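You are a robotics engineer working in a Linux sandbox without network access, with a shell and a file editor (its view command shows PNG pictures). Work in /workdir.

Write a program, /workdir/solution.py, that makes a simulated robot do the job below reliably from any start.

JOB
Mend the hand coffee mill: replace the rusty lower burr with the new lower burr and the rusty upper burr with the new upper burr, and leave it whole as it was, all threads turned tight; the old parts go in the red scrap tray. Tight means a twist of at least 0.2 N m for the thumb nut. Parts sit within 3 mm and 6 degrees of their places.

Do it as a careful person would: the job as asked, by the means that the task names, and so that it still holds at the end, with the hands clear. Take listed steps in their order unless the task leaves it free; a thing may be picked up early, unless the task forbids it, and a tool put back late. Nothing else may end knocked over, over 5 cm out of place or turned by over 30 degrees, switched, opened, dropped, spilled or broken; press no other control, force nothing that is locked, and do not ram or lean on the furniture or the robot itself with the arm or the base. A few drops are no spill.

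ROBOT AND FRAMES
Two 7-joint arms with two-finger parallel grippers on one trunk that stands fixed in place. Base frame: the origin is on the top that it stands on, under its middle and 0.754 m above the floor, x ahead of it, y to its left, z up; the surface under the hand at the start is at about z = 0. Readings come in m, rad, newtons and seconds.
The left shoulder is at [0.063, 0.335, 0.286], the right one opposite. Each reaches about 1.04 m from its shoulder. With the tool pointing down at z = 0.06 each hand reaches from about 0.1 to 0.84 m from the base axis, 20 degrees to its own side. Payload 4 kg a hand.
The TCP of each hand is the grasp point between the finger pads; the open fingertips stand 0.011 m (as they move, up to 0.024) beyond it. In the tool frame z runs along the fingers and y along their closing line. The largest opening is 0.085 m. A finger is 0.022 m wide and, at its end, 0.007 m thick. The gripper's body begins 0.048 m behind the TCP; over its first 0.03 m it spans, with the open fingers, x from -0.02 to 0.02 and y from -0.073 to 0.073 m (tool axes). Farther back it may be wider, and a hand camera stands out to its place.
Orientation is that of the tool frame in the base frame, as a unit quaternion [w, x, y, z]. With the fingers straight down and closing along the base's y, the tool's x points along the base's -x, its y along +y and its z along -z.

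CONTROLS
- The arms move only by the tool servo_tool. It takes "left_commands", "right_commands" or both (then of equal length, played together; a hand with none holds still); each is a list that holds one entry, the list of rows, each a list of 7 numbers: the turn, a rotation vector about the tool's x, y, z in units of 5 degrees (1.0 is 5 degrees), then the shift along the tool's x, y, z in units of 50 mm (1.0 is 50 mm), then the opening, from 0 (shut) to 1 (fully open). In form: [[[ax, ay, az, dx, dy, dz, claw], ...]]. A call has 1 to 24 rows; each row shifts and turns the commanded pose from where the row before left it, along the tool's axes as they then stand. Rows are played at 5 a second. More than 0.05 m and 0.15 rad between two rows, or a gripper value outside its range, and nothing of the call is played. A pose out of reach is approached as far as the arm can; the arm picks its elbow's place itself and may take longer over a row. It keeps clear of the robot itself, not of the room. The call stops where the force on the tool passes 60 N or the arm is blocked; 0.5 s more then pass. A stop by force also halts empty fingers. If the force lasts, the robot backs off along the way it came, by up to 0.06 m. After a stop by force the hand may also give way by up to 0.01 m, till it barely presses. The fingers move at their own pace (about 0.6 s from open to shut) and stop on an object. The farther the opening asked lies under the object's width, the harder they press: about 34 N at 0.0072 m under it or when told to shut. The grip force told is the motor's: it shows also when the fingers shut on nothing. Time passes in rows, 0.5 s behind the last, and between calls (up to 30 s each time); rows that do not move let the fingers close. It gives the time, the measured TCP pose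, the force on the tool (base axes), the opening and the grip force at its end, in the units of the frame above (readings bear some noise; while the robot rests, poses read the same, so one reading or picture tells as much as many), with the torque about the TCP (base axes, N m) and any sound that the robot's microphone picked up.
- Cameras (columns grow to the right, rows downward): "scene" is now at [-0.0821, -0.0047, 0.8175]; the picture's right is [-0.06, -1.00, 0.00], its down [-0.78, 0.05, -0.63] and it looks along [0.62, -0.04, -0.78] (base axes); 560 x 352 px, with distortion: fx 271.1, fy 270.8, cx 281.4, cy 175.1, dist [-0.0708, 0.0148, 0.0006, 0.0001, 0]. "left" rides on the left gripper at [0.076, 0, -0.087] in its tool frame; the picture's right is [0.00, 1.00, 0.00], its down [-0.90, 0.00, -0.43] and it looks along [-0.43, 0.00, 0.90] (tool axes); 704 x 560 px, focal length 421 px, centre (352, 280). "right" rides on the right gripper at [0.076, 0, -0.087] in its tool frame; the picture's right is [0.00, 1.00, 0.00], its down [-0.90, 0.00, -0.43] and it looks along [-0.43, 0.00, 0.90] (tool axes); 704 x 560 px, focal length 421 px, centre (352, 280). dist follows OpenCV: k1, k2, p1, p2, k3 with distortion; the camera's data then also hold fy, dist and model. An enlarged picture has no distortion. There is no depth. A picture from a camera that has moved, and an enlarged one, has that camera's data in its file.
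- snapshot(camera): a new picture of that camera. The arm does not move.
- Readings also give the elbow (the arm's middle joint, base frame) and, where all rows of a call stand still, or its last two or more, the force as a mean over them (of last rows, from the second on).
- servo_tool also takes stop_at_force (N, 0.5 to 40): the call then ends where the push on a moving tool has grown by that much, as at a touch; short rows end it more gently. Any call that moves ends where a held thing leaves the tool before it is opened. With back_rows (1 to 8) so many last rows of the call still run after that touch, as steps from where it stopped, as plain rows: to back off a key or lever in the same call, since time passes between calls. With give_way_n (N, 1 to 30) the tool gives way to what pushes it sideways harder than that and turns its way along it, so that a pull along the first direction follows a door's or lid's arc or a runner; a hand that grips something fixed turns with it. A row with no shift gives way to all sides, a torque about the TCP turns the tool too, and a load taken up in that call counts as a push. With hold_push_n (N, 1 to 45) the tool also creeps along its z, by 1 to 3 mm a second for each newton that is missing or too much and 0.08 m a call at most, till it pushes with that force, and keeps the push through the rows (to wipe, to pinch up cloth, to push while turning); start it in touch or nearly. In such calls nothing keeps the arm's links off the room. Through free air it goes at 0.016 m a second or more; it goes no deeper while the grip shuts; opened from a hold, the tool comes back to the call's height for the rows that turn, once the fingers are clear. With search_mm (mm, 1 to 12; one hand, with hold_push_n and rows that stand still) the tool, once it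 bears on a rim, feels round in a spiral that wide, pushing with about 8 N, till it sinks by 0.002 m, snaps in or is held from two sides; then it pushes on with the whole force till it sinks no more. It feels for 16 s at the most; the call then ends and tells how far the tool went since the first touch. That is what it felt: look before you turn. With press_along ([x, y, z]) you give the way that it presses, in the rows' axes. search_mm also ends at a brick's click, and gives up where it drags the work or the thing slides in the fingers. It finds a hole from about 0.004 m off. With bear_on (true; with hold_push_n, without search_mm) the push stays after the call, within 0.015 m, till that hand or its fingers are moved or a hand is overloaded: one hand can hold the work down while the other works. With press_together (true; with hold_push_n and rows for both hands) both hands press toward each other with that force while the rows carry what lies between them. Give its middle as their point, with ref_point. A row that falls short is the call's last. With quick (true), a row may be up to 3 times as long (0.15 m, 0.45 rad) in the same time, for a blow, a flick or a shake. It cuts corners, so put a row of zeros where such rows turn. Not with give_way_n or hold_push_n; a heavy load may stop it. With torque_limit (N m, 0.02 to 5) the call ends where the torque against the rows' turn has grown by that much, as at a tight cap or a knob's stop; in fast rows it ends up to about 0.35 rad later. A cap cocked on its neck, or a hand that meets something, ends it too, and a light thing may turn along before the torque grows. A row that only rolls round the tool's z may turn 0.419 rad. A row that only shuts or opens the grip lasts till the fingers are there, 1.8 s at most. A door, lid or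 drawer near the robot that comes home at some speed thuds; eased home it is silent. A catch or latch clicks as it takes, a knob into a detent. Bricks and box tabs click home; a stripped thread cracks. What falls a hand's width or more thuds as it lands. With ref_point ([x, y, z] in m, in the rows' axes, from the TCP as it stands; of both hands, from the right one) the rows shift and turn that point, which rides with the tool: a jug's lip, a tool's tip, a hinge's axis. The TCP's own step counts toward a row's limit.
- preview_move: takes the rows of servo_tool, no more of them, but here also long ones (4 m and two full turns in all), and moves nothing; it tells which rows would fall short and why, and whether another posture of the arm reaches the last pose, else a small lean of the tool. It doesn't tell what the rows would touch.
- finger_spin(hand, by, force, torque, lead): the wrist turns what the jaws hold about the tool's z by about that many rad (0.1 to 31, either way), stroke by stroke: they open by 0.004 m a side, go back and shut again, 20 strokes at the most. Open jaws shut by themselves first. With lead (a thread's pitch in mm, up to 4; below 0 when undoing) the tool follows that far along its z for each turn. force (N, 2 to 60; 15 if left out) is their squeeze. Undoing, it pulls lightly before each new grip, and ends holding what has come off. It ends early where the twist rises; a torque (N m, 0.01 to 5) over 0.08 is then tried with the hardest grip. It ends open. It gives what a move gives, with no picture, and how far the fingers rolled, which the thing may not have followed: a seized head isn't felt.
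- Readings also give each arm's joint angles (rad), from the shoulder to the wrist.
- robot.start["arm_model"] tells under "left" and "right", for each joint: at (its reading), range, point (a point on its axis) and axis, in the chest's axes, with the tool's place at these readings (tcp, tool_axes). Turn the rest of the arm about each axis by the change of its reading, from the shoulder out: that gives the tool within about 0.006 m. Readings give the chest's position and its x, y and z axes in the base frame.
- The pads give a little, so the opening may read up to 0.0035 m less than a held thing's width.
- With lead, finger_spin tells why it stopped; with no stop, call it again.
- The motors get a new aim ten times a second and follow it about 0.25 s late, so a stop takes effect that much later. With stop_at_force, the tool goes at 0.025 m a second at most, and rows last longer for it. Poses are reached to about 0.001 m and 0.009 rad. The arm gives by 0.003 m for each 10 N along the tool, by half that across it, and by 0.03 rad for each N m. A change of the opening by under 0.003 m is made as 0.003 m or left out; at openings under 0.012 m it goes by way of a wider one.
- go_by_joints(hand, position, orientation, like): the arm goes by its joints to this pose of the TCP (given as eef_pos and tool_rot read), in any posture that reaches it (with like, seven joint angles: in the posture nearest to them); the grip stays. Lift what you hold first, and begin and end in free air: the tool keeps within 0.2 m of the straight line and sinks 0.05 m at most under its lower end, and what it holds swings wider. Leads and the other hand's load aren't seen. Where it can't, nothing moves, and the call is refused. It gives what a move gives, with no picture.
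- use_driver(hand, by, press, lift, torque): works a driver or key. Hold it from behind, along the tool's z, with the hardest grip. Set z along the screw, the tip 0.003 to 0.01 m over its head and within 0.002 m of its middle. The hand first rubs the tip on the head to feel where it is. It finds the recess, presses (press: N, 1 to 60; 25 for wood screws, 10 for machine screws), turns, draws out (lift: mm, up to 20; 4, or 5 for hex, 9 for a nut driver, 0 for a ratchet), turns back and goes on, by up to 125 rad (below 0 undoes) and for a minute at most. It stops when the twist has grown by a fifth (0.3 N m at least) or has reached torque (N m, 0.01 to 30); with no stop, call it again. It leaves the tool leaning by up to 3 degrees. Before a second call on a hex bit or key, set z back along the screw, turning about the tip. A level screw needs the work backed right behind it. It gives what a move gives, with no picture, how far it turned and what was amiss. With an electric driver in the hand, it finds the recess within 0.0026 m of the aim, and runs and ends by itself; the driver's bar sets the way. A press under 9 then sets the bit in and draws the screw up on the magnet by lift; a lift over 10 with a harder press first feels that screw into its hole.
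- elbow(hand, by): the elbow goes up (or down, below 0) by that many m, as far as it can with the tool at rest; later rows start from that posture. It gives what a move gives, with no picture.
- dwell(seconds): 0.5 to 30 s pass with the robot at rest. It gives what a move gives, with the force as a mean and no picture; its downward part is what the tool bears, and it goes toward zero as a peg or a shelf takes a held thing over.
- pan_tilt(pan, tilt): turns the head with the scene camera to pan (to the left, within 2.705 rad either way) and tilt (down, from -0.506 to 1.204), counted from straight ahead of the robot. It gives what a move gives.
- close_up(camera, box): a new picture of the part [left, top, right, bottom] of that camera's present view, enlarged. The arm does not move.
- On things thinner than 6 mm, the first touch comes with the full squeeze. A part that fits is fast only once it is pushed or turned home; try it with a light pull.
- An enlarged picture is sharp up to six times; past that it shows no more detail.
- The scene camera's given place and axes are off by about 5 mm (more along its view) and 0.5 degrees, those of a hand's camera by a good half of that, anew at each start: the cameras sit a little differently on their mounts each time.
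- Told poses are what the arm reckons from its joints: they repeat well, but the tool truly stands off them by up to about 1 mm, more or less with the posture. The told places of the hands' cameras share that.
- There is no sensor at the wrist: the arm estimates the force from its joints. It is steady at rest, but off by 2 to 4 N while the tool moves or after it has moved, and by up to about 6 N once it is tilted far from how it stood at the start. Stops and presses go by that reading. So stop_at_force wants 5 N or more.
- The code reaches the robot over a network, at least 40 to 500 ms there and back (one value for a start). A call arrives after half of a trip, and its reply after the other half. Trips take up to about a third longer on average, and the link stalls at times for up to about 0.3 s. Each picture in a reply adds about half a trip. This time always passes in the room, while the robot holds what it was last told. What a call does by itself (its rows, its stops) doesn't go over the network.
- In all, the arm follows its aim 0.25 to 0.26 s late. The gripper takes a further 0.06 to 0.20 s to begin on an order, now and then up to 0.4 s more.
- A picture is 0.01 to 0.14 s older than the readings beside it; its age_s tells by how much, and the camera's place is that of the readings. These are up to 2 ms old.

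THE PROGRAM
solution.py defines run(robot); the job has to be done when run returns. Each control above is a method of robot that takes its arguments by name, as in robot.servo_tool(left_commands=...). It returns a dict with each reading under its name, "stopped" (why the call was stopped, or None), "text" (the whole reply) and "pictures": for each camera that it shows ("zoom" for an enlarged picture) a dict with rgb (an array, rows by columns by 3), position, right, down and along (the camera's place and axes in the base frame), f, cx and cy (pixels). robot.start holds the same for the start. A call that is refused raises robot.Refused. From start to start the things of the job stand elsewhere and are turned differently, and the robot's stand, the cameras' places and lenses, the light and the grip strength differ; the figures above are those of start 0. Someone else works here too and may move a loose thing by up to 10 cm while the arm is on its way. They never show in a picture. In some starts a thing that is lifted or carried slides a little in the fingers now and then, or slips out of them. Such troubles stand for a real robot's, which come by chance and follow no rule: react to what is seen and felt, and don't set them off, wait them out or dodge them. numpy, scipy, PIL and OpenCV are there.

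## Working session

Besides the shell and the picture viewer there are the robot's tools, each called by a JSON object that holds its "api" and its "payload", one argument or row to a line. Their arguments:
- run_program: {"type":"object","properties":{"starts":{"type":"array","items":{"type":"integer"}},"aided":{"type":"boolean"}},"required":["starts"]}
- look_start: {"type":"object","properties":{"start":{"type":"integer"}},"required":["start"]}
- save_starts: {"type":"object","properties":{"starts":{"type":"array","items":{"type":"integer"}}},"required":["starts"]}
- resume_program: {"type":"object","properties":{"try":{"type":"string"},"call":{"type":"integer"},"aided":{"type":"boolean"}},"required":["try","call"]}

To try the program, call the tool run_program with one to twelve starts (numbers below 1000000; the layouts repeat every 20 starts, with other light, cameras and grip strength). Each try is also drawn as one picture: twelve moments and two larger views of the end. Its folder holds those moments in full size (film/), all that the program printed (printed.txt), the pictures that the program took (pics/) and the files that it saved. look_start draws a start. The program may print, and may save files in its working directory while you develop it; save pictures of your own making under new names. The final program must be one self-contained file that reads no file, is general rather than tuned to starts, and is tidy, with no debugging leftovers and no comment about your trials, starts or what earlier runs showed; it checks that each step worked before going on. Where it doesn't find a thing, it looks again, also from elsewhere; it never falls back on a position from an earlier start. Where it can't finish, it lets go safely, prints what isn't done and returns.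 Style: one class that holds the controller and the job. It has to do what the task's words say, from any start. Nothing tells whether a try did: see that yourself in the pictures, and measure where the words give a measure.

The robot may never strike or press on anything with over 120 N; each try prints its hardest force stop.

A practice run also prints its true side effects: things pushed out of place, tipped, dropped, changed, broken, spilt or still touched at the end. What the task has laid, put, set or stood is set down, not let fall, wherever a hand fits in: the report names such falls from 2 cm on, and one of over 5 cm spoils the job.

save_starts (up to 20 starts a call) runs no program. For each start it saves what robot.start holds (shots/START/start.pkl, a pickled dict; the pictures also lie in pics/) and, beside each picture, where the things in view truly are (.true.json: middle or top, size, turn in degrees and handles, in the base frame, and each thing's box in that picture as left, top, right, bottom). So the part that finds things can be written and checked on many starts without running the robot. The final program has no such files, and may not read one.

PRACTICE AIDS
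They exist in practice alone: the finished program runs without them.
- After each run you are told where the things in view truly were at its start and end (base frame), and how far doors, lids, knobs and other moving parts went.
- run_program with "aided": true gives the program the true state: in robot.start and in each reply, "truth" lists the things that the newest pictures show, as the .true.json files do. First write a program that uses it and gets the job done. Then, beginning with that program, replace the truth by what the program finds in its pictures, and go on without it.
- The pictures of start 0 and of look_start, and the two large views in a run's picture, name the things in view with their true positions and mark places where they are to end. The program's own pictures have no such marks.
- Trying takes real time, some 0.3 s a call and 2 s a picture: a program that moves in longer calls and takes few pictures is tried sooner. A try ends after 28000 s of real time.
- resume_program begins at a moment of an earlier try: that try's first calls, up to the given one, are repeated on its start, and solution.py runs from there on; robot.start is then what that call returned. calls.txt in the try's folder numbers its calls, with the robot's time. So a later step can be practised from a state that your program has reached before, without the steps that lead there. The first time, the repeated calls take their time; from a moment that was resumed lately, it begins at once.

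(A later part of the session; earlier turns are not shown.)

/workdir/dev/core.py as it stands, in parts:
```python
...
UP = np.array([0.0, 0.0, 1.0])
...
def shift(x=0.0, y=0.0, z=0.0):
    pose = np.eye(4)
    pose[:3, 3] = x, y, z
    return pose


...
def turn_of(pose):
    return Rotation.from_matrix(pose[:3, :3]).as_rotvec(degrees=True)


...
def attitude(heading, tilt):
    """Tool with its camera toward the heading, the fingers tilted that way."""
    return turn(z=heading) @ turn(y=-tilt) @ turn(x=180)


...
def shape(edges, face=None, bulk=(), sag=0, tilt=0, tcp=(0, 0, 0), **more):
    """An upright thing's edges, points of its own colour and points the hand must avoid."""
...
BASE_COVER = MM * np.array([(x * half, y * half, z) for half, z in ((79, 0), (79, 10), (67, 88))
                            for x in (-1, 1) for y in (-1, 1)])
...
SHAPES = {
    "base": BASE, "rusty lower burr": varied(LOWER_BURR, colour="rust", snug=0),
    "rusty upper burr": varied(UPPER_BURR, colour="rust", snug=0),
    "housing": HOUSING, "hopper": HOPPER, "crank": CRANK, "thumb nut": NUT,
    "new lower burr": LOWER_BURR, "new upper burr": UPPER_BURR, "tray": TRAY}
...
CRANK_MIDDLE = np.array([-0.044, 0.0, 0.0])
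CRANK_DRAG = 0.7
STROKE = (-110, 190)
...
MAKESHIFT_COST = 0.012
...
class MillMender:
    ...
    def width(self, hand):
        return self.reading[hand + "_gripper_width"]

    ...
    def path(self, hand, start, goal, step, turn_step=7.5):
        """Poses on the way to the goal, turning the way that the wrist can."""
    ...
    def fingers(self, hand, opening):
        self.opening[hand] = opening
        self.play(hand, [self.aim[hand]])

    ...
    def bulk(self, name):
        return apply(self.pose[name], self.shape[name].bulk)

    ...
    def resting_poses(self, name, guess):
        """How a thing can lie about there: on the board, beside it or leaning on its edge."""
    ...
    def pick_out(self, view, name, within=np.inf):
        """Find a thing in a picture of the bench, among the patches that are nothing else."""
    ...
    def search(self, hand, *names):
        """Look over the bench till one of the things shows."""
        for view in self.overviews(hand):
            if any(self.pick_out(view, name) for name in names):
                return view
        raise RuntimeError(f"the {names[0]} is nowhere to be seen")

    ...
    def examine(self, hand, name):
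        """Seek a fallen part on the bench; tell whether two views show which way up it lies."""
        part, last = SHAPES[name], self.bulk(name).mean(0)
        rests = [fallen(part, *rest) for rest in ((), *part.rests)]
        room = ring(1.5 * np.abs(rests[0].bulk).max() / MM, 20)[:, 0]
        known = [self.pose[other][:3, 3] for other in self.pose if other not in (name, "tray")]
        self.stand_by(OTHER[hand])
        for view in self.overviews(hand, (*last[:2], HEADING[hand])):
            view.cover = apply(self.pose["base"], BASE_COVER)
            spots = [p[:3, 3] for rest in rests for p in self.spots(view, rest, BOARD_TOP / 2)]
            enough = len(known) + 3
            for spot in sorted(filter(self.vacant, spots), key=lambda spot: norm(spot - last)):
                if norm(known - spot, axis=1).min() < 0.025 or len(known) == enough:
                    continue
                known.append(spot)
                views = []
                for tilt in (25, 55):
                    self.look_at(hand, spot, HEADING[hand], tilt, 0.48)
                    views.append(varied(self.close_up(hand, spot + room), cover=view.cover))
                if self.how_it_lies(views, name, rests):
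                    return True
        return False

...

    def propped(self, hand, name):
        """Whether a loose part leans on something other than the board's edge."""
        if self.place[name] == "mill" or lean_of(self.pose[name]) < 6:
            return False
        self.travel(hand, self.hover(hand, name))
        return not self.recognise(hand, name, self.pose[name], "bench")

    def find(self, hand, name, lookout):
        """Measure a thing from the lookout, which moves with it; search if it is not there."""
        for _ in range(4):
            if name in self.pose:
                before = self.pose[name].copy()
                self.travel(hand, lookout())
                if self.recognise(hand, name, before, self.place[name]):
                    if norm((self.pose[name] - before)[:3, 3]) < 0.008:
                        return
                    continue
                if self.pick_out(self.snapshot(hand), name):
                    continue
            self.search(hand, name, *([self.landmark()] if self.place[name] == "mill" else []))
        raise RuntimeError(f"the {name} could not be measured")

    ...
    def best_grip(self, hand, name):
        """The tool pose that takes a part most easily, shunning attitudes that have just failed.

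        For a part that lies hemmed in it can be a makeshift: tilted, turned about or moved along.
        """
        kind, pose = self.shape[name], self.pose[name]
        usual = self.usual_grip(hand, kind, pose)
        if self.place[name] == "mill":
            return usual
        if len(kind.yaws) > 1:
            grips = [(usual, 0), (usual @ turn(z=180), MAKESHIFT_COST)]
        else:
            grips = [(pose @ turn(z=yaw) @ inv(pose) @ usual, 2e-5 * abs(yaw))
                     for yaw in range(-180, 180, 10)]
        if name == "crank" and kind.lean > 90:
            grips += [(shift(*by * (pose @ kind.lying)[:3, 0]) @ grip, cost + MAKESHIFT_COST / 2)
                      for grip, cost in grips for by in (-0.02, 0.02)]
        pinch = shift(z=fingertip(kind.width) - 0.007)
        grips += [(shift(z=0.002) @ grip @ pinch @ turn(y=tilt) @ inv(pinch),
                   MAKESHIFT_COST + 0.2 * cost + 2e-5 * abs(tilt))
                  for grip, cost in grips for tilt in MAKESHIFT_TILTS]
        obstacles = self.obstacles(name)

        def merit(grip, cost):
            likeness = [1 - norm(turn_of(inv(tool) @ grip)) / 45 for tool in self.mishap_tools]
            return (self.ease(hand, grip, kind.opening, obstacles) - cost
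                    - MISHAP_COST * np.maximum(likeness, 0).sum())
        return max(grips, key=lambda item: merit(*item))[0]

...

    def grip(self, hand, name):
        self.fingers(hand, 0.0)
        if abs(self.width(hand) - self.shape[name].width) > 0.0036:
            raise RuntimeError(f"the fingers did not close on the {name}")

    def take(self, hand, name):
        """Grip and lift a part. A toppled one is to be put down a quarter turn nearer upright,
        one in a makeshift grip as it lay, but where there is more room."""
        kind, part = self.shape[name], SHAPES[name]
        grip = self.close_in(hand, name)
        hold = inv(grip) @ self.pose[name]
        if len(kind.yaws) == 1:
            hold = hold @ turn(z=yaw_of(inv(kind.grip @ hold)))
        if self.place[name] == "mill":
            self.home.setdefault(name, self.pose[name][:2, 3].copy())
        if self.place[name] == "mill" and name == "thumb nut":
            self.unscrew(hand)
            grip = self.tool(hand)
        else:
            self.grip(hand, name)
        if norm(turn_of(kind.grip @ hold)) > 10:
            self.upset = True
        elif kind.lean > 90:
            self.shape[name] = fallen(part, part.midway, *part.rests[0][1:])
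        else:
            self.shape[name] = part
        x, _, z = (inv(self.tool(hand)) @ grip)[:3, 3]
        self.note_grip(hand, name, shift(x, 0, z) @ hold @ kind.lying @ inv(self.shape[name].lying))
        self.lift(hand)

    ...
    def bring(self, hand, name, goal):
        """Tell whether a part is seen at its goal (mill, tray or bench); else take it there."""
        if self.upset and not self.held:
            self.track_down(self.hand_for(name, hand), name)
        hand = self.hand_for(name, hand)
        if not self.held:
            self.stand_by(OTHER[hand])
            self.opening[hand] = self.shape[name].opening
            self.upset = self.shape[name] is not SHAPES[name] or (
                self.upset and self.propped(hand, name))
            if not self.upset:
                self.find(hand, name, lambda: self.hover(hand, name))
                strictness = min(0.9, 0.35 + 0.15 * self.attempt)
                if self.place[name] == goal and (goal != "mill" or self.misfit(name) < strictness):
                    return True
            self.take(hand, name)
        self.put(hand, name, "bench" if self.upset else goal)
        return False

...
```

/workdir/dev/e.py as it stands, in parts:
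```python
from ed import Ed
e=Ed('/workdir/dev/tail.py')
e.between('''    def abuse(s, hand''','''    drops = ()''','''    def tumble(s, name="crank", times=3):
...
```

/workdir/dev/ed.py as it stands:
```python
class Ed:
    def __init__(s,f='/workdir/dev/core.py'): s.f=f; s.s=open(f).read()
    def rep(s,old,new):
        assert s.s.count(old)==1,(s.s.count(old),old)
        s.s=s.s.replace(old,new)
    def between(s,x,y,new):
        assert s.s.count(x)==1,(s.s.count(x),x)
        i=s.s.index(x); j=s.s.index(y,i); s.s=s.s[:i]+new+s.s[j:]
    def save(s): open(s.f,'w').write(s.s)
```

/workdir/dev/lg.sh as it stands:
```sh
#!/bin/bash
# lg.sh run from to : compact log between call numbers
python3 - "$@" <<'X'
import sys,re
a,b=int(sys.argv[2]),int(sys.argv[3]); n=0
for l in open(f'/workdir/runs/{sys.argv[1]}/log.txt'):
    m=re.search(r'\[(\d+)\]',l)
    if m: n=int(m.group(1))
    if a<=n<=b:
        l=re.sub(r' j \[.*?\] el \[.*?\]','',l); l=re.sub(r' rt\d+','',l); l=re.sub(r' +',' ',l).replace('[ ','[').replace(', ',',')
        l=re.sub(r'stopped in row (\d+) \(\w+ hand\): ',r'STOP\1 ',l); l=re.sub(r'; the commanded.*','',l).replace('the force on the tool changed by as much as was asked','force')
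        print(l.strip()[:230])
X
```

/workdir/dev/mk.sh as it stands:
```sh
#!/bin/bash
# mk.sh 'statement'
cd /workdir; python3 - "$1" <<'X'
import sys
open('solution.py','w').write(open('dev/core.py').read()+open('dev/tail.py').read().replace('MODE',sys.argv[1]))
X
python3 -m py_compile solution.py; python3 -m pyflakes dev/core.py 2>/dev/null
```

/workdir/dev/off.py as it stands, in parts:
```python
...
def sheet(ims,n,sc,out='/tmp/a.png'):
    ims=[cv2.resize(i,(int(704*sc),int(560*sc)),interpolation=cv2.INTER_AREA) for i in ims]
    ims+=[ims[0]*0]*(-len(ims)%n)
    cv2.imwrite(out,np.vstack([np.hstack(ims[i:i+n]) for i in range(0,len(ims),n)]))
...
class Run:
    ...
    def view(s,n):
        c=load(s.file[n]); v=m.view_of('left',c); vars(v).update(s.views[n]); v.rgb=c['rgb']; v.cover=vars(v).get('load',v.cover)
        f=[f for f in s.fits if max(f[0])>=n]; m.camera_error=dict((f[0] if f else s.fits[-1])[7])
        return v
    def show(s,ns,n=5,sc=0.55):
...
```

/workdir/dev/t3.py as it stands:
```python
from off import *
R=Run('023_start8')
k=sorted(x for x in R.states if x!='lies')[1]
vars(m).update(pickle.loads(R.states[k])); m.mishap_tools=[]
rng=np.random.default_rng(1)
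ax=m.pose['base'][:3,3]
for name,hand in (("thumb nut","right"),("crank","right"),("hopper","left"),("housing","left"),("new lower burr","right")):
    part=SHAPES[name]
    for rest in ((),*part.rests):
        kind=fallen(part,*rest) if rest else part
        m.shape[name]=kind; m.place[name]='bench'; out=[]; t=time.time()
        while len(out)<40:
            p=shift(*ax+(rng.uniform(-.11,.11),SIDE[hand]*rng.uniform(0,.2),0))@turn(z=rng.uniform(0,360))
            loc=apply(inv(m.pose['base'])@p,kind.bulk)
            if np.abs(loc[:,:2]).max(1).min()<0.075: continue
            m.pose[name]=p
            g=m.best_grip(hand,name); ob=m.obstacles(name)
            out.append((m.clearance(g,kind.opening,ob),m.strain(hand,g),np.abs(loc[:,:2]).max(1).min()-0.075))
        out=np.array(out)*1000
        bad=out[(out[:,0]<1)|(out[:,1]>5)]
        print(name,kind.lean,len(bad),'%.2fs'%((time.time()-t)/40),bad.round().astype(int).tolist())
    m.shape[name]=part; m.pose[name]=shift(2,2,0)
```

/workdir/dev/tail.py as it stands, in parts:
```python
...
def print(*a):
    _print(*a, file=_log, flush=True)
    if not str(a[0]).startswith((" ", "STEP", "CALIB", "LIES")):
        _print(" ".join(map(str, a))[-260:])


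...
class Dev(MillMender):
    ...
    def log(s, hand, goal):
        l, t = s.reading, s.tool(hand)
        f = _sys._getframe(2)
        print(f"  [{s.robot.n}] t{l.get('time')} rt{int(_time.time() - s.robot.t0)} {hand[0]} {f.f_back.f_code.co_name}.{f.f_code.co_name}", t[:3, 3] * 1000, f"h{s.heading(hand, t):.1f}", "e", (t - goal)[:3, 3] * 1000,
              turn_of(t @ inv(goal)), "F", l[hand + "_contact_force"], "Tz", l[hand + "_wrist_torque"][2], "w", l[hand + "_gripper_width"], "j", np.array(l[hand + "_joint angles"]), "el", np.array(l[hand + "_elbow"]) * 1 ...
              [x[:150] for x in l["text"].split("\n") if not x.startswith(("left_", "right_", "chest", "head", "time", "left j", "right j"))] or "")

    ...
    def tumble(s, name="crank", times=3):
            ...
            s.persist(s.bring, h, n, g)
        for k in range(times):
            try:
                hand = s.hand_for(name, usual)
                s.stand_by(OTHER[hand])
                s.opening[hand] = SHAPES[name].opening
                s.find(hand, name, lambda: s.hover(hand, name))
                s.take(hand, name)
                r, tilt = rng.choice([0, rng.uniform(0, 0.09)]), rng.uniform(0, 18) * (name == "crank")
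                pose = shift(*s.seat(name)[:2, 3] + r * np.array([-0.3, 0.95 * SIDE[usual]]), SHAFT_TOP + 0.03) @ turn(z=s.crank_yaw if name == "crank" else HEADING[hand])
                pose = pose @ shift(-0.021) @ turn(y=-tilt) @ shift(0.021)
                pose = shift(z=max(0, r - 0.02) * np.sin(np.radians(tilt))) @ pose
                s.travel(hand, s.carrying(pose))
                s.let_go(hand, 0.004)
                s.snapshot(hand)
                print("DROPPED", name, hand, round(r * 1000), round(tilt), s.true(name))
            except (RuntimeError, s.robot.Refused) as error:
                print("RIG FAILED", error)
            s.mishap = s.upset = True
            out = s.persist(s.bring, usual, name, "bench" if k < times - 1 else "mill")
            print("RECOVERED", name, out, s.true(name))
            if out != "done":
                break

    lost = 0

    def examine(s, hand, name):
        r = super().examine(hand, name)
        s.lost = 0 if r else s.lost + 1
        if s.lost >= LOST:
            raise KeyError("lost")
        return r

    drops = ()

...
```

```bash
cd /workdir && python3 - <<'X'
import glob,re,os,collections
runs=0
for d in sorted(glob.glob('runs/0*')):
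    f=d+'/log.txt'
    if not os.path.exists(f): f=d+'/printed.txt'
    if not os.path.exists(f): continue
    L=open(f).read().split('\n'); step=''; out=[]
    rig=any(l.startswith(('DROPPED','RIG')) for l in L)
    runs+=not rig
    for i,l in enumerate(L):
        if l.startswith('STEP'): step=re.sub(r"[(),']",'',l).split(' call')[0].split(' ',3)[-1]
        if 'slipped out' in l and l.startswith('Mishap'):
            p=[x for x in L[max(0,i-4):i] if x.startswith('  [')]
            mm=re.search(r' [lr] (\S+) \[(.*?)\]',p[-1]) if p else None
            out.append(f"{step}: {mm.group(1)} z{float(mm.group(2).split()[2]):.0f}" if mm else step)
    if out and not rig: print(d[5:],' | '.join(out))
print(runs)
X
```

```text
013_start16 new lower burr mill: lift.feel z48 | thumb nut mill: travel.move z251
013_start2 housing mill: lift.feel z118
013_start3 hopper mill: travel.move z202 | crank mill: travel.move z297
013_start6 hopper mill: travel.move z152 | hopper mill: grip.fingers z77
013_start9 new lower burr mill: travel.move z222
017_start3 housing bench: lift.feel z295
017_start4 crank bench: travel.move z257 | hopper mill: travel.move z218 | thumb nut mill: travel.move z183
017_start58 thumb nut mill: travel.move z410
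017_start6 crank mill: travel.move z223
019_start58 thumb nut bench: put.travel z306
019_start65 new upper burr mill: lift.feel z65
019_start69 new upper burr mill: lift.feel z58 | hopper mill: travel.move z224
019_start71 housing mill: lift.feel z118 | crank mill: lift.feel z69
019_start72 new upper burr mill: travel.move z194
019_start73 thumb nut bench: put.travel z312 | thumb nut bench: put.travel z311
019_start76 new upper burr mill: travel.move z228 | hopper mill: lift.feel z107
020_start4 crank bench: travel.move z311
025_start1000 crank mill: travel.move z310
025_start1001 rusty upper burr tray: lift.feel z235 | new upper burr mill: travel.move z289
025_start1010 new lower burr mill: travel.move z309
025_start1011 new upper burr mill: travel.move z309
027_start1014 thumb nut mill: lift.feel z62
027_start1018 housing bench: lift.feel z301
101
```

```bash
cd /workdir && grep -E "^(LIES|Mishap)" runs/028_start8/log.txt | sed -E 's/\[\(.*\)\]//' | cut -c1-170 | head -30; dev/lg.sh 028_start8 110 190 | grep -vE "swing|FIT.*hopper" | cut -c1-200 | head -70
```

```text
LIES [113] crank True 80 [624.9 178.7  17.5] lean 17.5 yaw 162.6  cpu 6 TRUE [0.622, 0.176, 0.034] [0.006, 0.062] yaw 73.0 tilt 90
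Mishap: the fingers met something above the crank.
LIES [136] crank True 80 [625.2 176.2  20.5] lean 20.0 yaw 162.7  cpu 7 TRUE [0.622, 0.176, 0.034] [0.006, 0.062] yaw 73.0 tilt 90
LIES [168] crank True 0 [513.6 159.5  13.1] lean 3.1 yaw -47.2  cpu 8 TRUE [0.484, 0.194, 0.033] [0.009, 0.057] yaw 133.0 tilt 2
Mishap: the crank is nowhere to be seen.
LIES [209] crank True 80 [577.1 169.2  12.6] lean 4.0 yaw 21.2  cpu 7 TRUE [0.577, 0.172, 0.025] [0.005, 0.044] yaw 111.0 tilt 76
Mishap: the fingers met something above the crank.
LIES [224] crank True 80 [577.2 170.   14.8] lean 4.0 yaw 21.1  cpu 8 TRUE [0.577, 0.172, 0.025] [0.005, 0.044] yaw 111.0 tilt 76
Mishap: the fingers met something above the crank.
LIES [239] crank True 80 [577.1 169.6  14.4] lean 4.5 yaw 21.3  cpu 8 TRUE [0.577, 0.172, 0.025] [0.005, 0.044] yaw 111.0 tilt 76
Mishap: the fingers met something above the crank.
LIES [252] crank True 80 [577.1 169.5  14. ] lean 4.4 yaw 21.3  cpu 9 TRUE [0.577, 0.172, 0.025] [0.005, 0.044] yaw 111.0 tilt 76
Mishap: the fingers met something above the crank.
LIES [267] crank True 80 [577.2 169.8  15.5] lean 6.4 yaw 21.0  cpu 9 TRUE [0.577, 0.172, 0.025] [0.005, 0.044] yaw 111.0 tilt 76
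Mishap: the fingers met something above the crank.
LIES [281] crank True 80 [577.1 169.5  14.7] lean 4.2 yaw 21.3  cpu 8 TRUE [0.577, 0.172, 0.025] [0.005, 0.044] yaw 111.0 tilt 76
Mishap: the fingers met something above the crank.
[110] t281.3 r look_at.travel [548.2 16.8 410.2] h69.9 e [0. 0.1 1. ] [0.2 -0.1 -0.1] F [2.3,-0.4,1.6] Tz 0.02 w 0.0179
[112] t285.4 r look_at.travel [608.2 139.8 375.7] h35.0 e [0.1 0. 0.5] [-0.2 0.1 0. ] F [0.1,-1.3,1.1] Tz 0.02 w 0.0179
[115] t292.7 r look_at.travel [561. -39.2 311.1] h69.9 e [-0. -0.2 -0.3] [-0.3 0.3 -0.1] F [0.2,-1.8,0.5] Tz -0.01 w 0.0179
LIES [113] crank True 80 [624.9 178.7 17.5] lean 17.5 yaw 162.6 [(0.58,80,163),(0.4,160,73),(0.37,0,90)] cpu 6 TRUE [0.622,0.176,0.034] [0.006,0.062] yaw 73.0 tilt 90
[117] t302.6 r stand_by.travel [449.8 -370.4 360.3] h60.0 e [-0.2 -0.4 0.3] [0.3 -0.1 0. ] F [0.6,-0.2,0.5] Tz 0.01 w 0.0179
[123] t321.8 l close_in.travel [613.9 215.2 309.8] h162.6 e [0.4 -0.2 -0.2] [-0.2 -0.2 -0.1] F [-0.5,2.6,0.7] Tz -0.21 w 0.0851
[124] t331.2 l travel.move [613.1 216.7 97.7] h162.7 e [-0.4 1.3 -0.9] [-0.1 -0.2 0.1] F [0.0,2.0,2.6] Tz -0.07 w 0.04
[125] t334.2 l close_in.feel [614.1 216.4 67.7] h162.8 e [0.6 1. 14.1] [-0.3 -0.1 0.2] F [-0.9,2.7,3.2] Tz -0.14 w 0.04 ["STOP11 force
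Mishap: the fingers met something above the crank.
[126] t336.7 l back_off.feel [613.8 216.1 106.6] h162.5 e [0.3 0.7 -1.1] [-0.2 -0.1 -0. ] F [-0.6,3.0,0.0] Tz -0.28 w 0.04
[127] t338.6 l travel.move [613.6 216.6 309.3] h162.5 e [0.1 1.2 -0.7] [-0.3 0.1 -0.1] F [0.0,0.5,-0.3] Tz -0.04 w 0.04
[133] t357.4 l look_at.travel [623.9 215.4 408.4] h-89.9 e [-0.4 0.5 0.2] [-0.1 -0.2 0.1] F [-0.9,-1.3,-0.8] Tz 0.2 w 0.04
[135] t359.1 l travel.move [622.7 205.1 374.3] h-89.9 e [-0.5 0.4 0.1] [-0.1 -0.2 0.1] F [-1.3,1.3,0.3] Tz 0.2 w 0.04
[137] t362.2 l look_at.travel [623.2 385. 310.5] h-89.9 e [0. 0. -0.1] [-0.1 -0.1 0.1] F [-3.5,-0.2,-1.6] Tz 0.73 w 0.04
LIES [136] crank True 80 [625.2 176.2 20.5] lean 20.0 yaw 162.7 [(0.36,160,76),(0.59,80,163),(0.36,0,69)] cpu 7 TRUE [0.622,0.176,0.034] [0.006,0.062] yaw 73.0 tilt 90
[144] t391.0 l close_in.travel [612.9 212.1 310.3] h162.8 e [0. 0.5 0.3] [0. -0.2 0. ] F [0.1,2.6,1.4] Tz -0.05 w 0.04
[145] t400.2 l travel.move [612.5 212.7 101.9] h162.8 e [-0.4 1.1 -0.7] [0.1 -0.2 0. ] F [-1.4,1.5,2.4] Tz -0.04 w 0.04
[146] t404.2 l close_in.feel [612.6 211.9 57.1] h162.8 e [-0.3 0.3 -0.5] [0. -0.2 0. ] F [-0.6,3.0,3.5] Tz -0.28 w 0.04
[147] t405.6 l grip.fingers [614.2 211.7 60.9] h163.0 e [1.3 0.1 3.3] [-0.1 -0.6 0.1] F [-0.8,2.4,6.2] Tz -0.19 w 0.0256
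[148] t407.4 l lift.feel [613.1 212.4 78.9] h162.8 e [-1.1 0.7 -3.5] [0.2 0.3 -0. ] F [-0.5,1.5,0.6] Tz -0.21 w 0.0256
[149] t411.6 l travel.move [613.5 213.4 315.8] h162.8 e [0.4 1. 0. ] [-0.1 0. -0. ] F [-0.5,1.4,-0.7] Tz -0.25 w 0.0256
[156] t433.5 l put.travel [467.6 229.6 315.5] h-134.3 e [0.2 0. -0.3] [-0. -0.1 -0. ] F [-0.5,0.3,-1.3] Tz 0.21 w 0.0256
FIT [158] crank sup 0.47 col 1.00 [523.6 169.1 271.8] lean 13.6 yaw -44.3 moved [1.5 2.6 -0.2] TRUE [0.489,0.195,0.294] [0.266,0.321] yaw 132.0 tilt 17
FIT [158] crank sup 0.68 col 1.00 [525.3 164.8 272.3] lean 16.3 yaw -43.6 moved [3.2 -1.8 0.2] TRUE [0.489,0.195,0.294] [0.266,0.321] yaw 132.0 tilt 17
[159] t445.2 l travel.move [466.8 231.8 105. ] h-134.7 e [-0.6 0.1 -0.8] [0.1 -0. 0.3] F [-0.5,-0.2,-0.7] Tz 0.3 w 0.0256
[160] t448.8 l lower.feel [467.2 231.8 53.4] h-134.7 e [-0.2 0.1 -0.2] [0.1 -0. 0.3] F [-1.6,2.3,-0.5] Tz 0.56 w 0.0256
[161] t450.0 l let_go.fingers [467.2 231.7 53.2] h-135.2 e [-0.2 -0. -0.4] [-0. -0.1 -0.2] F [-1.9,2.2,-0.1] Tz 0.59 w 0.0477
[162] t451.0 l set_down.move [467.2 231.4 94.2] h-135.1 e [-0.2 -0.3 0.6] [0. 0. -0.1] F [-0.1,1.1,-2.2] Tz 0.36 w 0.0477
[163] t453.0 l travel.move [467.9 232.1 310. ] h-134.6 e [0.5 0.4 -0. ] [-0. 0.1 0.2] F [-0.7,1.8,-1.9] Tz 0.31 w 0.0477
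[165] t457.3 l look_at.travel [495.9 205.3 408. ] h-89.8 e [-0.5 -0.1 -0.2] [-0.2 0. 0.2] F [-1.4,0.6,-0.2] Tz 0.07 w 0.0477
[167] t459.0 l travel.move [497.8 206.5 374.2] h-90.0 e [-0.2 0.6 -0. ] [-0.3 -0. -0. ] F [-2.2,-1.3,0.7] Tz 0.21 w 0.0477
[169] t462.3 l look_at.travel [498.1 386.3 310.3] h-89.8 e [0.1 0.1 -0.3] [0. -0.2 0.2] F [-4.4,-1.4,-1.3] Tz 0.79 w 0.0477
LIES [168] crank True 0 [513.6 159.5 13.1] lean 3.1 yaw -47.2 [(0.36,80,43),(0.35,160,121),(0.72,0,-47)] cpu 8 TRUE [0.484,0.194,0.033] [0.009,0.057] yaw 133.0 tilt 2
[172] t477.7 l find.travel [497.7 176. 309.2] h-47.1 e [-0.5 0.2 -0.8] [-0. -0. 0.1] F [-0.2,1.4,-0.1] Tz 0.02 w 0.0477
[173] t479.5 l travel.move [498.1 175.4 98.3] h-46.9 e [-0.1 -0.4 -0.2] [-0. -0. 0.3] F [1.7,1.7,0.7] Tz 0.0 w 0.0365
FIT [174] crank sup 0.13 col 0.00 [513.1 162.2 12. ] lean 0.0 yaw -46.6 moved [-0.5 2.6 0. ] TRUE [0.568,0.177,0.032] [0.006,0.059] yaw 108.0 tilt 44
FIT [176] crank sup 0.48 col 1.00 [548. 84.9 11.9] lean 0.0 yaw 0.2 moved [2.3 -3.5 -0.1] TRUE [0.577,0.172,0.025] [0.005,0.044] yaw 111.0 tilt 76
FIT [177] crank sup 0.47 col 1.00 [545.4 88.5 12.1] lean 0.0 yaw 0.2 moved [-0.4 1.3 0.1] TRUE [0.577,0.172,0.025] [0.005,0.044] yaw 111.0 tilt 76
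FIT [178] crank sup 0.49 col 0.78 [577.6 123.4 12. ] lean 0.0 yaw -68.9 moved [0.3 -3.2 -0. ] TRUE [0.577,0.172,0.025] [0.005,0.044] yaw 111.0 tilt 76
FIT [179] crank sup 0.42 col 0.94 [539.7 90.6 12.2] lean 0.0 yaw 6.6 moved [-3.9 1.3 0.2] TRUE [0.577,0.172,0.025] [0.005,0.044] yaw 111.0 tilt 76
[180] t484.3 l travel.move [497.8 176.1 310.3] h-47.0 e [-0.4 0.3 0.3] [-0.1 -0.3 0.1] F [-0.4,0.2,1.7] Tz 0.01 w 0.0365
[182] t490.1 l look_at.travel [421.5 119. 407.9] h0.0 e [-0.2 -0.5 -0.3] [0.2 -0.1 0. ] F [-0.2,2.0,-1.0] Tz -0.22 w 0.0365
FIT [184] crank sup 0.43 col 0.78 [582.9 123.7 12. ] lean 0.0 yaw -68.8 moved [4.6 -1.5 0. ] TRUE [0.577,0.172,0.025] [0.005,0.044] yaw 111.0 tilt 76
FIT [185] crank sup 0.29 col 0.29 [565.9 52.3 12. ] lean 0.0 yaw 69.6 moved [3.2 0.9 0. ] TRUE [0.577,0.172,0.025] [0.005,0.044] yaw 111.0 tilt 76
FIT [186] crank sup 0.27 col 0.33 [524.1 19.2 12. ] lean 0.0 yaw -170.6 moved [0.6 2.5 0. ] TRUE [0.577,0.172,0.025] [0.005,0.044] yaw 111.0 tilt 76
FIT [187] crank sup 0.31 col 0.33 [529.7 26.7 11.9] lean 0.0 yaw -177.5 moved [2.6 0.4 -0.1] TRUE [0.577,0.172,0.025] [0.005,0.044] yaw 111.0 tilt 76
[190] t503.4 l look_at.travel [499.3 448.2 408. ] h-90.0 e [-0.2 -0.1 -0.2] [-0. -0. -0.] F [-1.6,-0.5,-0.3] Tz 0.23 w 0.0365
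```

```bash
cd /workdir/dev && python3 - <<'X'
from off import *
r=Run('028_start8'); last=None
for n in sorted(r.views):
    t=r.views[n]['truth'].get('red scrap tray')
    if t and (t['centre'],t['yaw'])!=last: print(n,t['centre'],t['yaw']); last=(t['centre'],t['yaw'])
ims=r.show([168,175,209,211])
r=Run('028_start1'); L=r.states['lies']; ims+=r.show(L[0][0])
r=Run('028_start13'); L=r.states['lies']; ims+=r.show(L[-1][0])
sheet(ims,4,0.55)
X
cd ..; dev/lg.sh 028_start8 211 290 | grep -E "feel|Mishap" | cut -c1-150; echo; dev/lg.sh 028_start1 110 510 | grep -B1 -E "Mishap" | grep -v "^--" | cut -c1-250
```

```text
9 [0.595, 0.275, 0.025] 90.0
157 [0.632, 0.283, 0.025] 64.0
174 [0.632, 0.283, 0.025] 63.0
175 [0.633, 0.283, 0.025] 63.0
279 [0.633, 0.284, 0.025] 63.0
[216] t562.3 l close_in.feel [576.3 212.4 63.7] h21.4 e [-0.3 -0.3 21.2] [-0.2 0. 0.2] F [1.6,1.1,2.4] Tz 0.06 w 0.0403 ["STOP7 force
Mishap: the fingers met something above the crank.
[217] t564.6 l back_off.feel [576.2 212.7 103.6] h21.4 e [-0.4 0. -0.1] [-0.3 -0. 0.2] F [2.0,0.7,-0.9] Tz 0.08 w 0.0403
[231] t613.2 l close_in.feel [576.8 211.4 62.7] h21.1 e [-0.1 -0.9 16.3] [0. 0.3 -0. ] F [1.3,1.6,3.0] Tz 0.12 w 0.0403 ["STOP9 force
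Mishap: the fingers met something above the crank.
[232] t615.6 l back_off.feel [577.1 211.4 103. ] h21.3 e [0.2 -0.9 0.3] [-0.1 0.1 0.1] F [2.7,1.0,-1.4] Tz 0.12 w 0.0403
[245] t656.2 l close_in.feel [576.7 211. 62.7] h-158.8 e [0.5 -1.1 17.1] [0.3 0.2 -0.2] F [1.2,0.3,2.7] Tz 0.07 w 0.0408 ["STOP9 force
Mishap: the fingers met something above the crank.
[246] t658.6 l back_off.feel [576.2 210.6 103. ] h-158.9 e [-0. -1.5 0.3] [0. 0.2 -0.2] F [2.1,1.2,-3.1] Tz 0.09 w 0.0403
[259] t702.1 l close_in.feel [576.7 211.5 62.7] h21.5 e [0.3 -0.5 17.4] [0.4 -0.2 0.2] F [0.5,1.7,2.8] Tz 0.08 w 0.0403 ["STOP9 force
Mishap: the fingers met something above the crank.
[260] t704.6 l back_off.feel [576.8 211.5 102.9] h21.6 e [0.4 -0.5 0.2] [0.3 -0.4 0.2] F [2.0,0.3,-0.6] Tz -0.01 w 0.0403
[274] t749.8 l close_in.feel [563. 206.3 56.9] h-159.0 e [0.4 -0.2 8.9] [0.1 -0.1 -0.1] F [-0.8,2.5,2.9] Tz -0.21 w 0.0403 ["STOP14 force
Mishap: the fingers met something above the crank.
[275] t752.2 l back_off.feel [563.4 206.2 96.5] h-159.0 e [0.8 -0.3 -0.4] [0.1 -0.1 -0.1] F [0.1,2.6,0.7] Tz -0.21 w 0.0403
[288] t799.5 l close_in.feel [563.8 206.9 57.4] h21.3 e [0.4 0.2 10.3] [0. 0.1 0. ] F [0.9,1.5,4.0] Tz 0.11 w 0.0403 ["STOP14 force
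Mishap: the fingers met something above the crank.

[128] t362.7 l travel.move [599.7 126.4 144.4] h44.5 e [-2.2 0.9 47.2] [-5.8 -4.8 0. ] F [0.7,-0.2,4.0] Tz -0.09 w 0.0276 ['left hand out of reach,approached as far as the arm can: row 18 (row 18: joint 6 at its end (1 is at the s
Mishap: the left hand did not get where it should.
[232] t701.1 l travel.move [614.5 130.6 151.1] h-136.6 e [1.6 -0.1 49. ] [-10.2 -1.6 1.8] F [1.2,1.0,2.1] Tz -0.09 w 0.0276 ["STOP18 force
Mishap: the left hand did not get where it should.
[255] t787.0 l close_in.feel [613.6 131.8 97.1] h43.4 e [0.9 1.1 39.3] [-0.6 0.3 0.1] F [0.7,2.6,3.6] Tz -0.02 w 0.0276 ["STOP3 force
Mishap: the fingers met something above the crank.
[288] t911.3 l travel.move [584.1 117. 100.1] h43.9 e [-1.3 1.3 10.5] [-1.9 -2.2 -0.2] F [1.5,0.6,2.4] Tz 0.01 w 0.0276 ['left hand out of reach,approached as far as the arm can: row 23 (row 23: joint 6 at its end (1 is at the sho
Mishap: the left hand did not get where it should.
[322] t1042.0 l travel.move [589.5 118.9 205.9] h44.0 e [-0.6 -0. 113.6] [-0.9 0.1 -0.3] F [1.0,1.4,3.1] Tz -0.07 w 0.0276 ["STOP12 force
Mishap: the left hand did not get where it should.
[374] t1225.0 l grip.fingers [599.6 138.1 73.6] h27.8 e [0.9 1.3 -1. ] [0.2 -0.1 0.1] F [-0.1,0.4,3.5] Tz 0.08 w 0.0
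Mishap: the fingers did not close on the crank.
[472] t1532.3 l grip.fingers [596.9 129.3 68.9] h32.0 e [-0.6 1.3 0.8] [0. 0.2 0. ] F [0.5,1.2,3.5] Tz -0.14 w 0.0
Mishap: the fingers did not close on the crank.
[496] t1621.8 l travel.move [599.5 129.5 106.8] h45.4 e [-1.8 0.4 9. ] [-1.4 -1.2 0.2] F [1.8,1.3,1.9] Tz 0.14 w 0.0281 ['left hand out of reach,approached as far as the arm can: row 22 (row 22: joint 6 at its end (1 is at the sho
Mishap: the left hand did not get where it should.
[510] t1667.6 l travel.move [600.3 130. 113.1] h-134.7 e [-1. 0.4 15. ] [-1.7 -1.8 -0.2] F [2.6,0.3,3.3] Tz 0.11 w 0.0281 ['left hand out of reach,approached as far as the arm can: row 21 (row 21: joint 6 at its end (1 is at the s
Mishap: the left hand did not get where it should.
```

View /tmp/a.png

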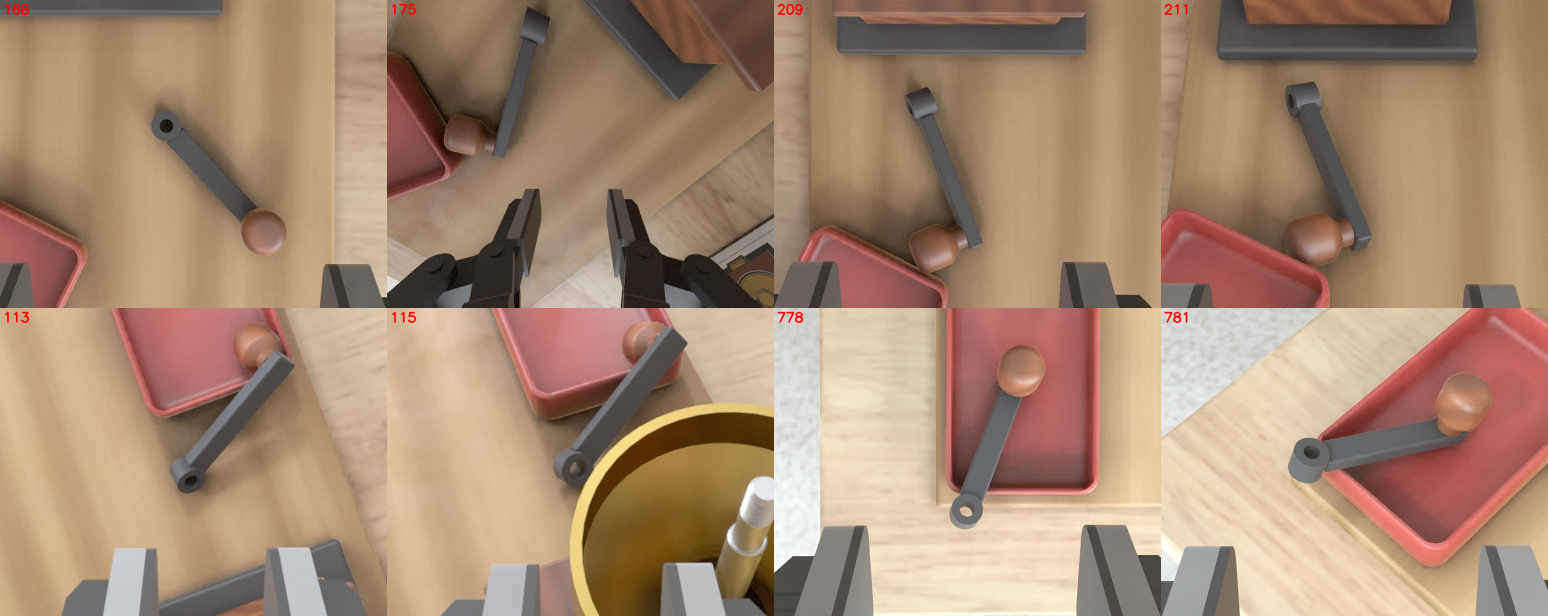

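```bash
cd /workdir/dev && python3 - <<'X'
from ed import Ed
e=Ed()
e.between('''        if name == "crank" and kind.lean > 90:''','''        pinch = shift(''','''        if name == "crank":
            bar = pose @ kind.lying
            along = np.degrees(np.arctan2(bar[1, 0], bar[0, 0]))
            grips += [(shift(*point + 0.019 * UP) @ attitude(along + flip, 0), MAKESHIFT_COST)
                      for point in apply(bar, CRANK_BAR) for flip in (0, 180)]
''')
e.rep('''CRANK_DRAG = 0.7''','''CRANK_BAR = np.array([(x, 0, 0.008) for x in (-0.025, -0.04, -0.055)])
BAR_WIDTHS = (0.008, 0.014)
CRANK_DRAG = 0.7''')
e.between('''    def propped(''','''    def find(''','''    def awry(self, name):
        """Whether a loose part has toppled, or lies propped up on another thing."""
        kind, heights = self.shape[name], self.bulk(name)[:, 2]
        raised = min(np.abs(heights - apply(pose, kind.bulk)[:, 2]).max()
                     for pose in self.resting_poses(name, self.pose[name]))
        return self.place[name] != "mill" and (kind is not SHAPES[name] or raised > 0.012)

''')
e.rep('''            self.upset = self.shape[name] is not SHAPES[name] or (
                self.upset and self.propped(hand, name))
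''','''            self.upset = self.upset and self.awry(name)
''')
e.rep('''    def grip(self, hand, name):
        self.fingers(hand, 0.0)
        if abs(self.width(hand) - self.shape[name].width) > 0.0036:''','''    def grip(self, hand, name):
        self.fingers(hand, 0.0)
        widths = [self.shape[name].width, *(BAR_WIDTHS if name == "crank" and self.upset else ())]
        if np.abs(np.subtract(widths, self.width(hand))).min() > 0.0036:''')
e.rep('''        if norm(turn_of(kind.grip @ hold)) > 10:
''','''        unusual = kind.grip @ hold
        if norm(turn_of(unusual)) > 10 or norm(unusual[:3, 3]) > 0.01:
''')
e.rep('''            view.cover = apply(self.pose["base"], BASE_COVER)
''','''            view.cover = apply(self.pose["base"], BASE_COVER)
            self.pick_out(view, "tray")
''')
e.save()
e=Ed('/workdir/dev/tail.py'); e.rep('rng.choice([0, rng.uniform(0, 0.09)])','rng.choice([0, rng.uniform(0, s.spread)])'); e.rep('    lost = 0\n','    lost = 0\n    spread = 0.03\n'); e.save()
X
python3 t3.py 2>&1 | grep crank; cd ..; dev/mk.sh 'globals().update(LOST=2, ATTEMPTS=9); m.tumble()'; awk 'length>100{print FILENAME": "FNR}' dev/core.py
```

```text
crank 0 8 0.07s [[-11, 0, 11], [-1, 0, 102], [-13, 0, 16], [-11, 0, 16], [-11, 0, 16], [-13, 0, 12], [-19, 0, 6], [-2, 0, 1]]
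crank 80 1 0.07s [[4, 6, 7]]
crank 80 3 0.07s [[-2, 0, 67], [-3, 0, 6], [1, 0, 12]]
crank 160 5 0.07s [[-1, 3, 22], [-9, 0, 6], [-5, 0, 14], [-1, 0, 5], [-11, 0, 15]]
```

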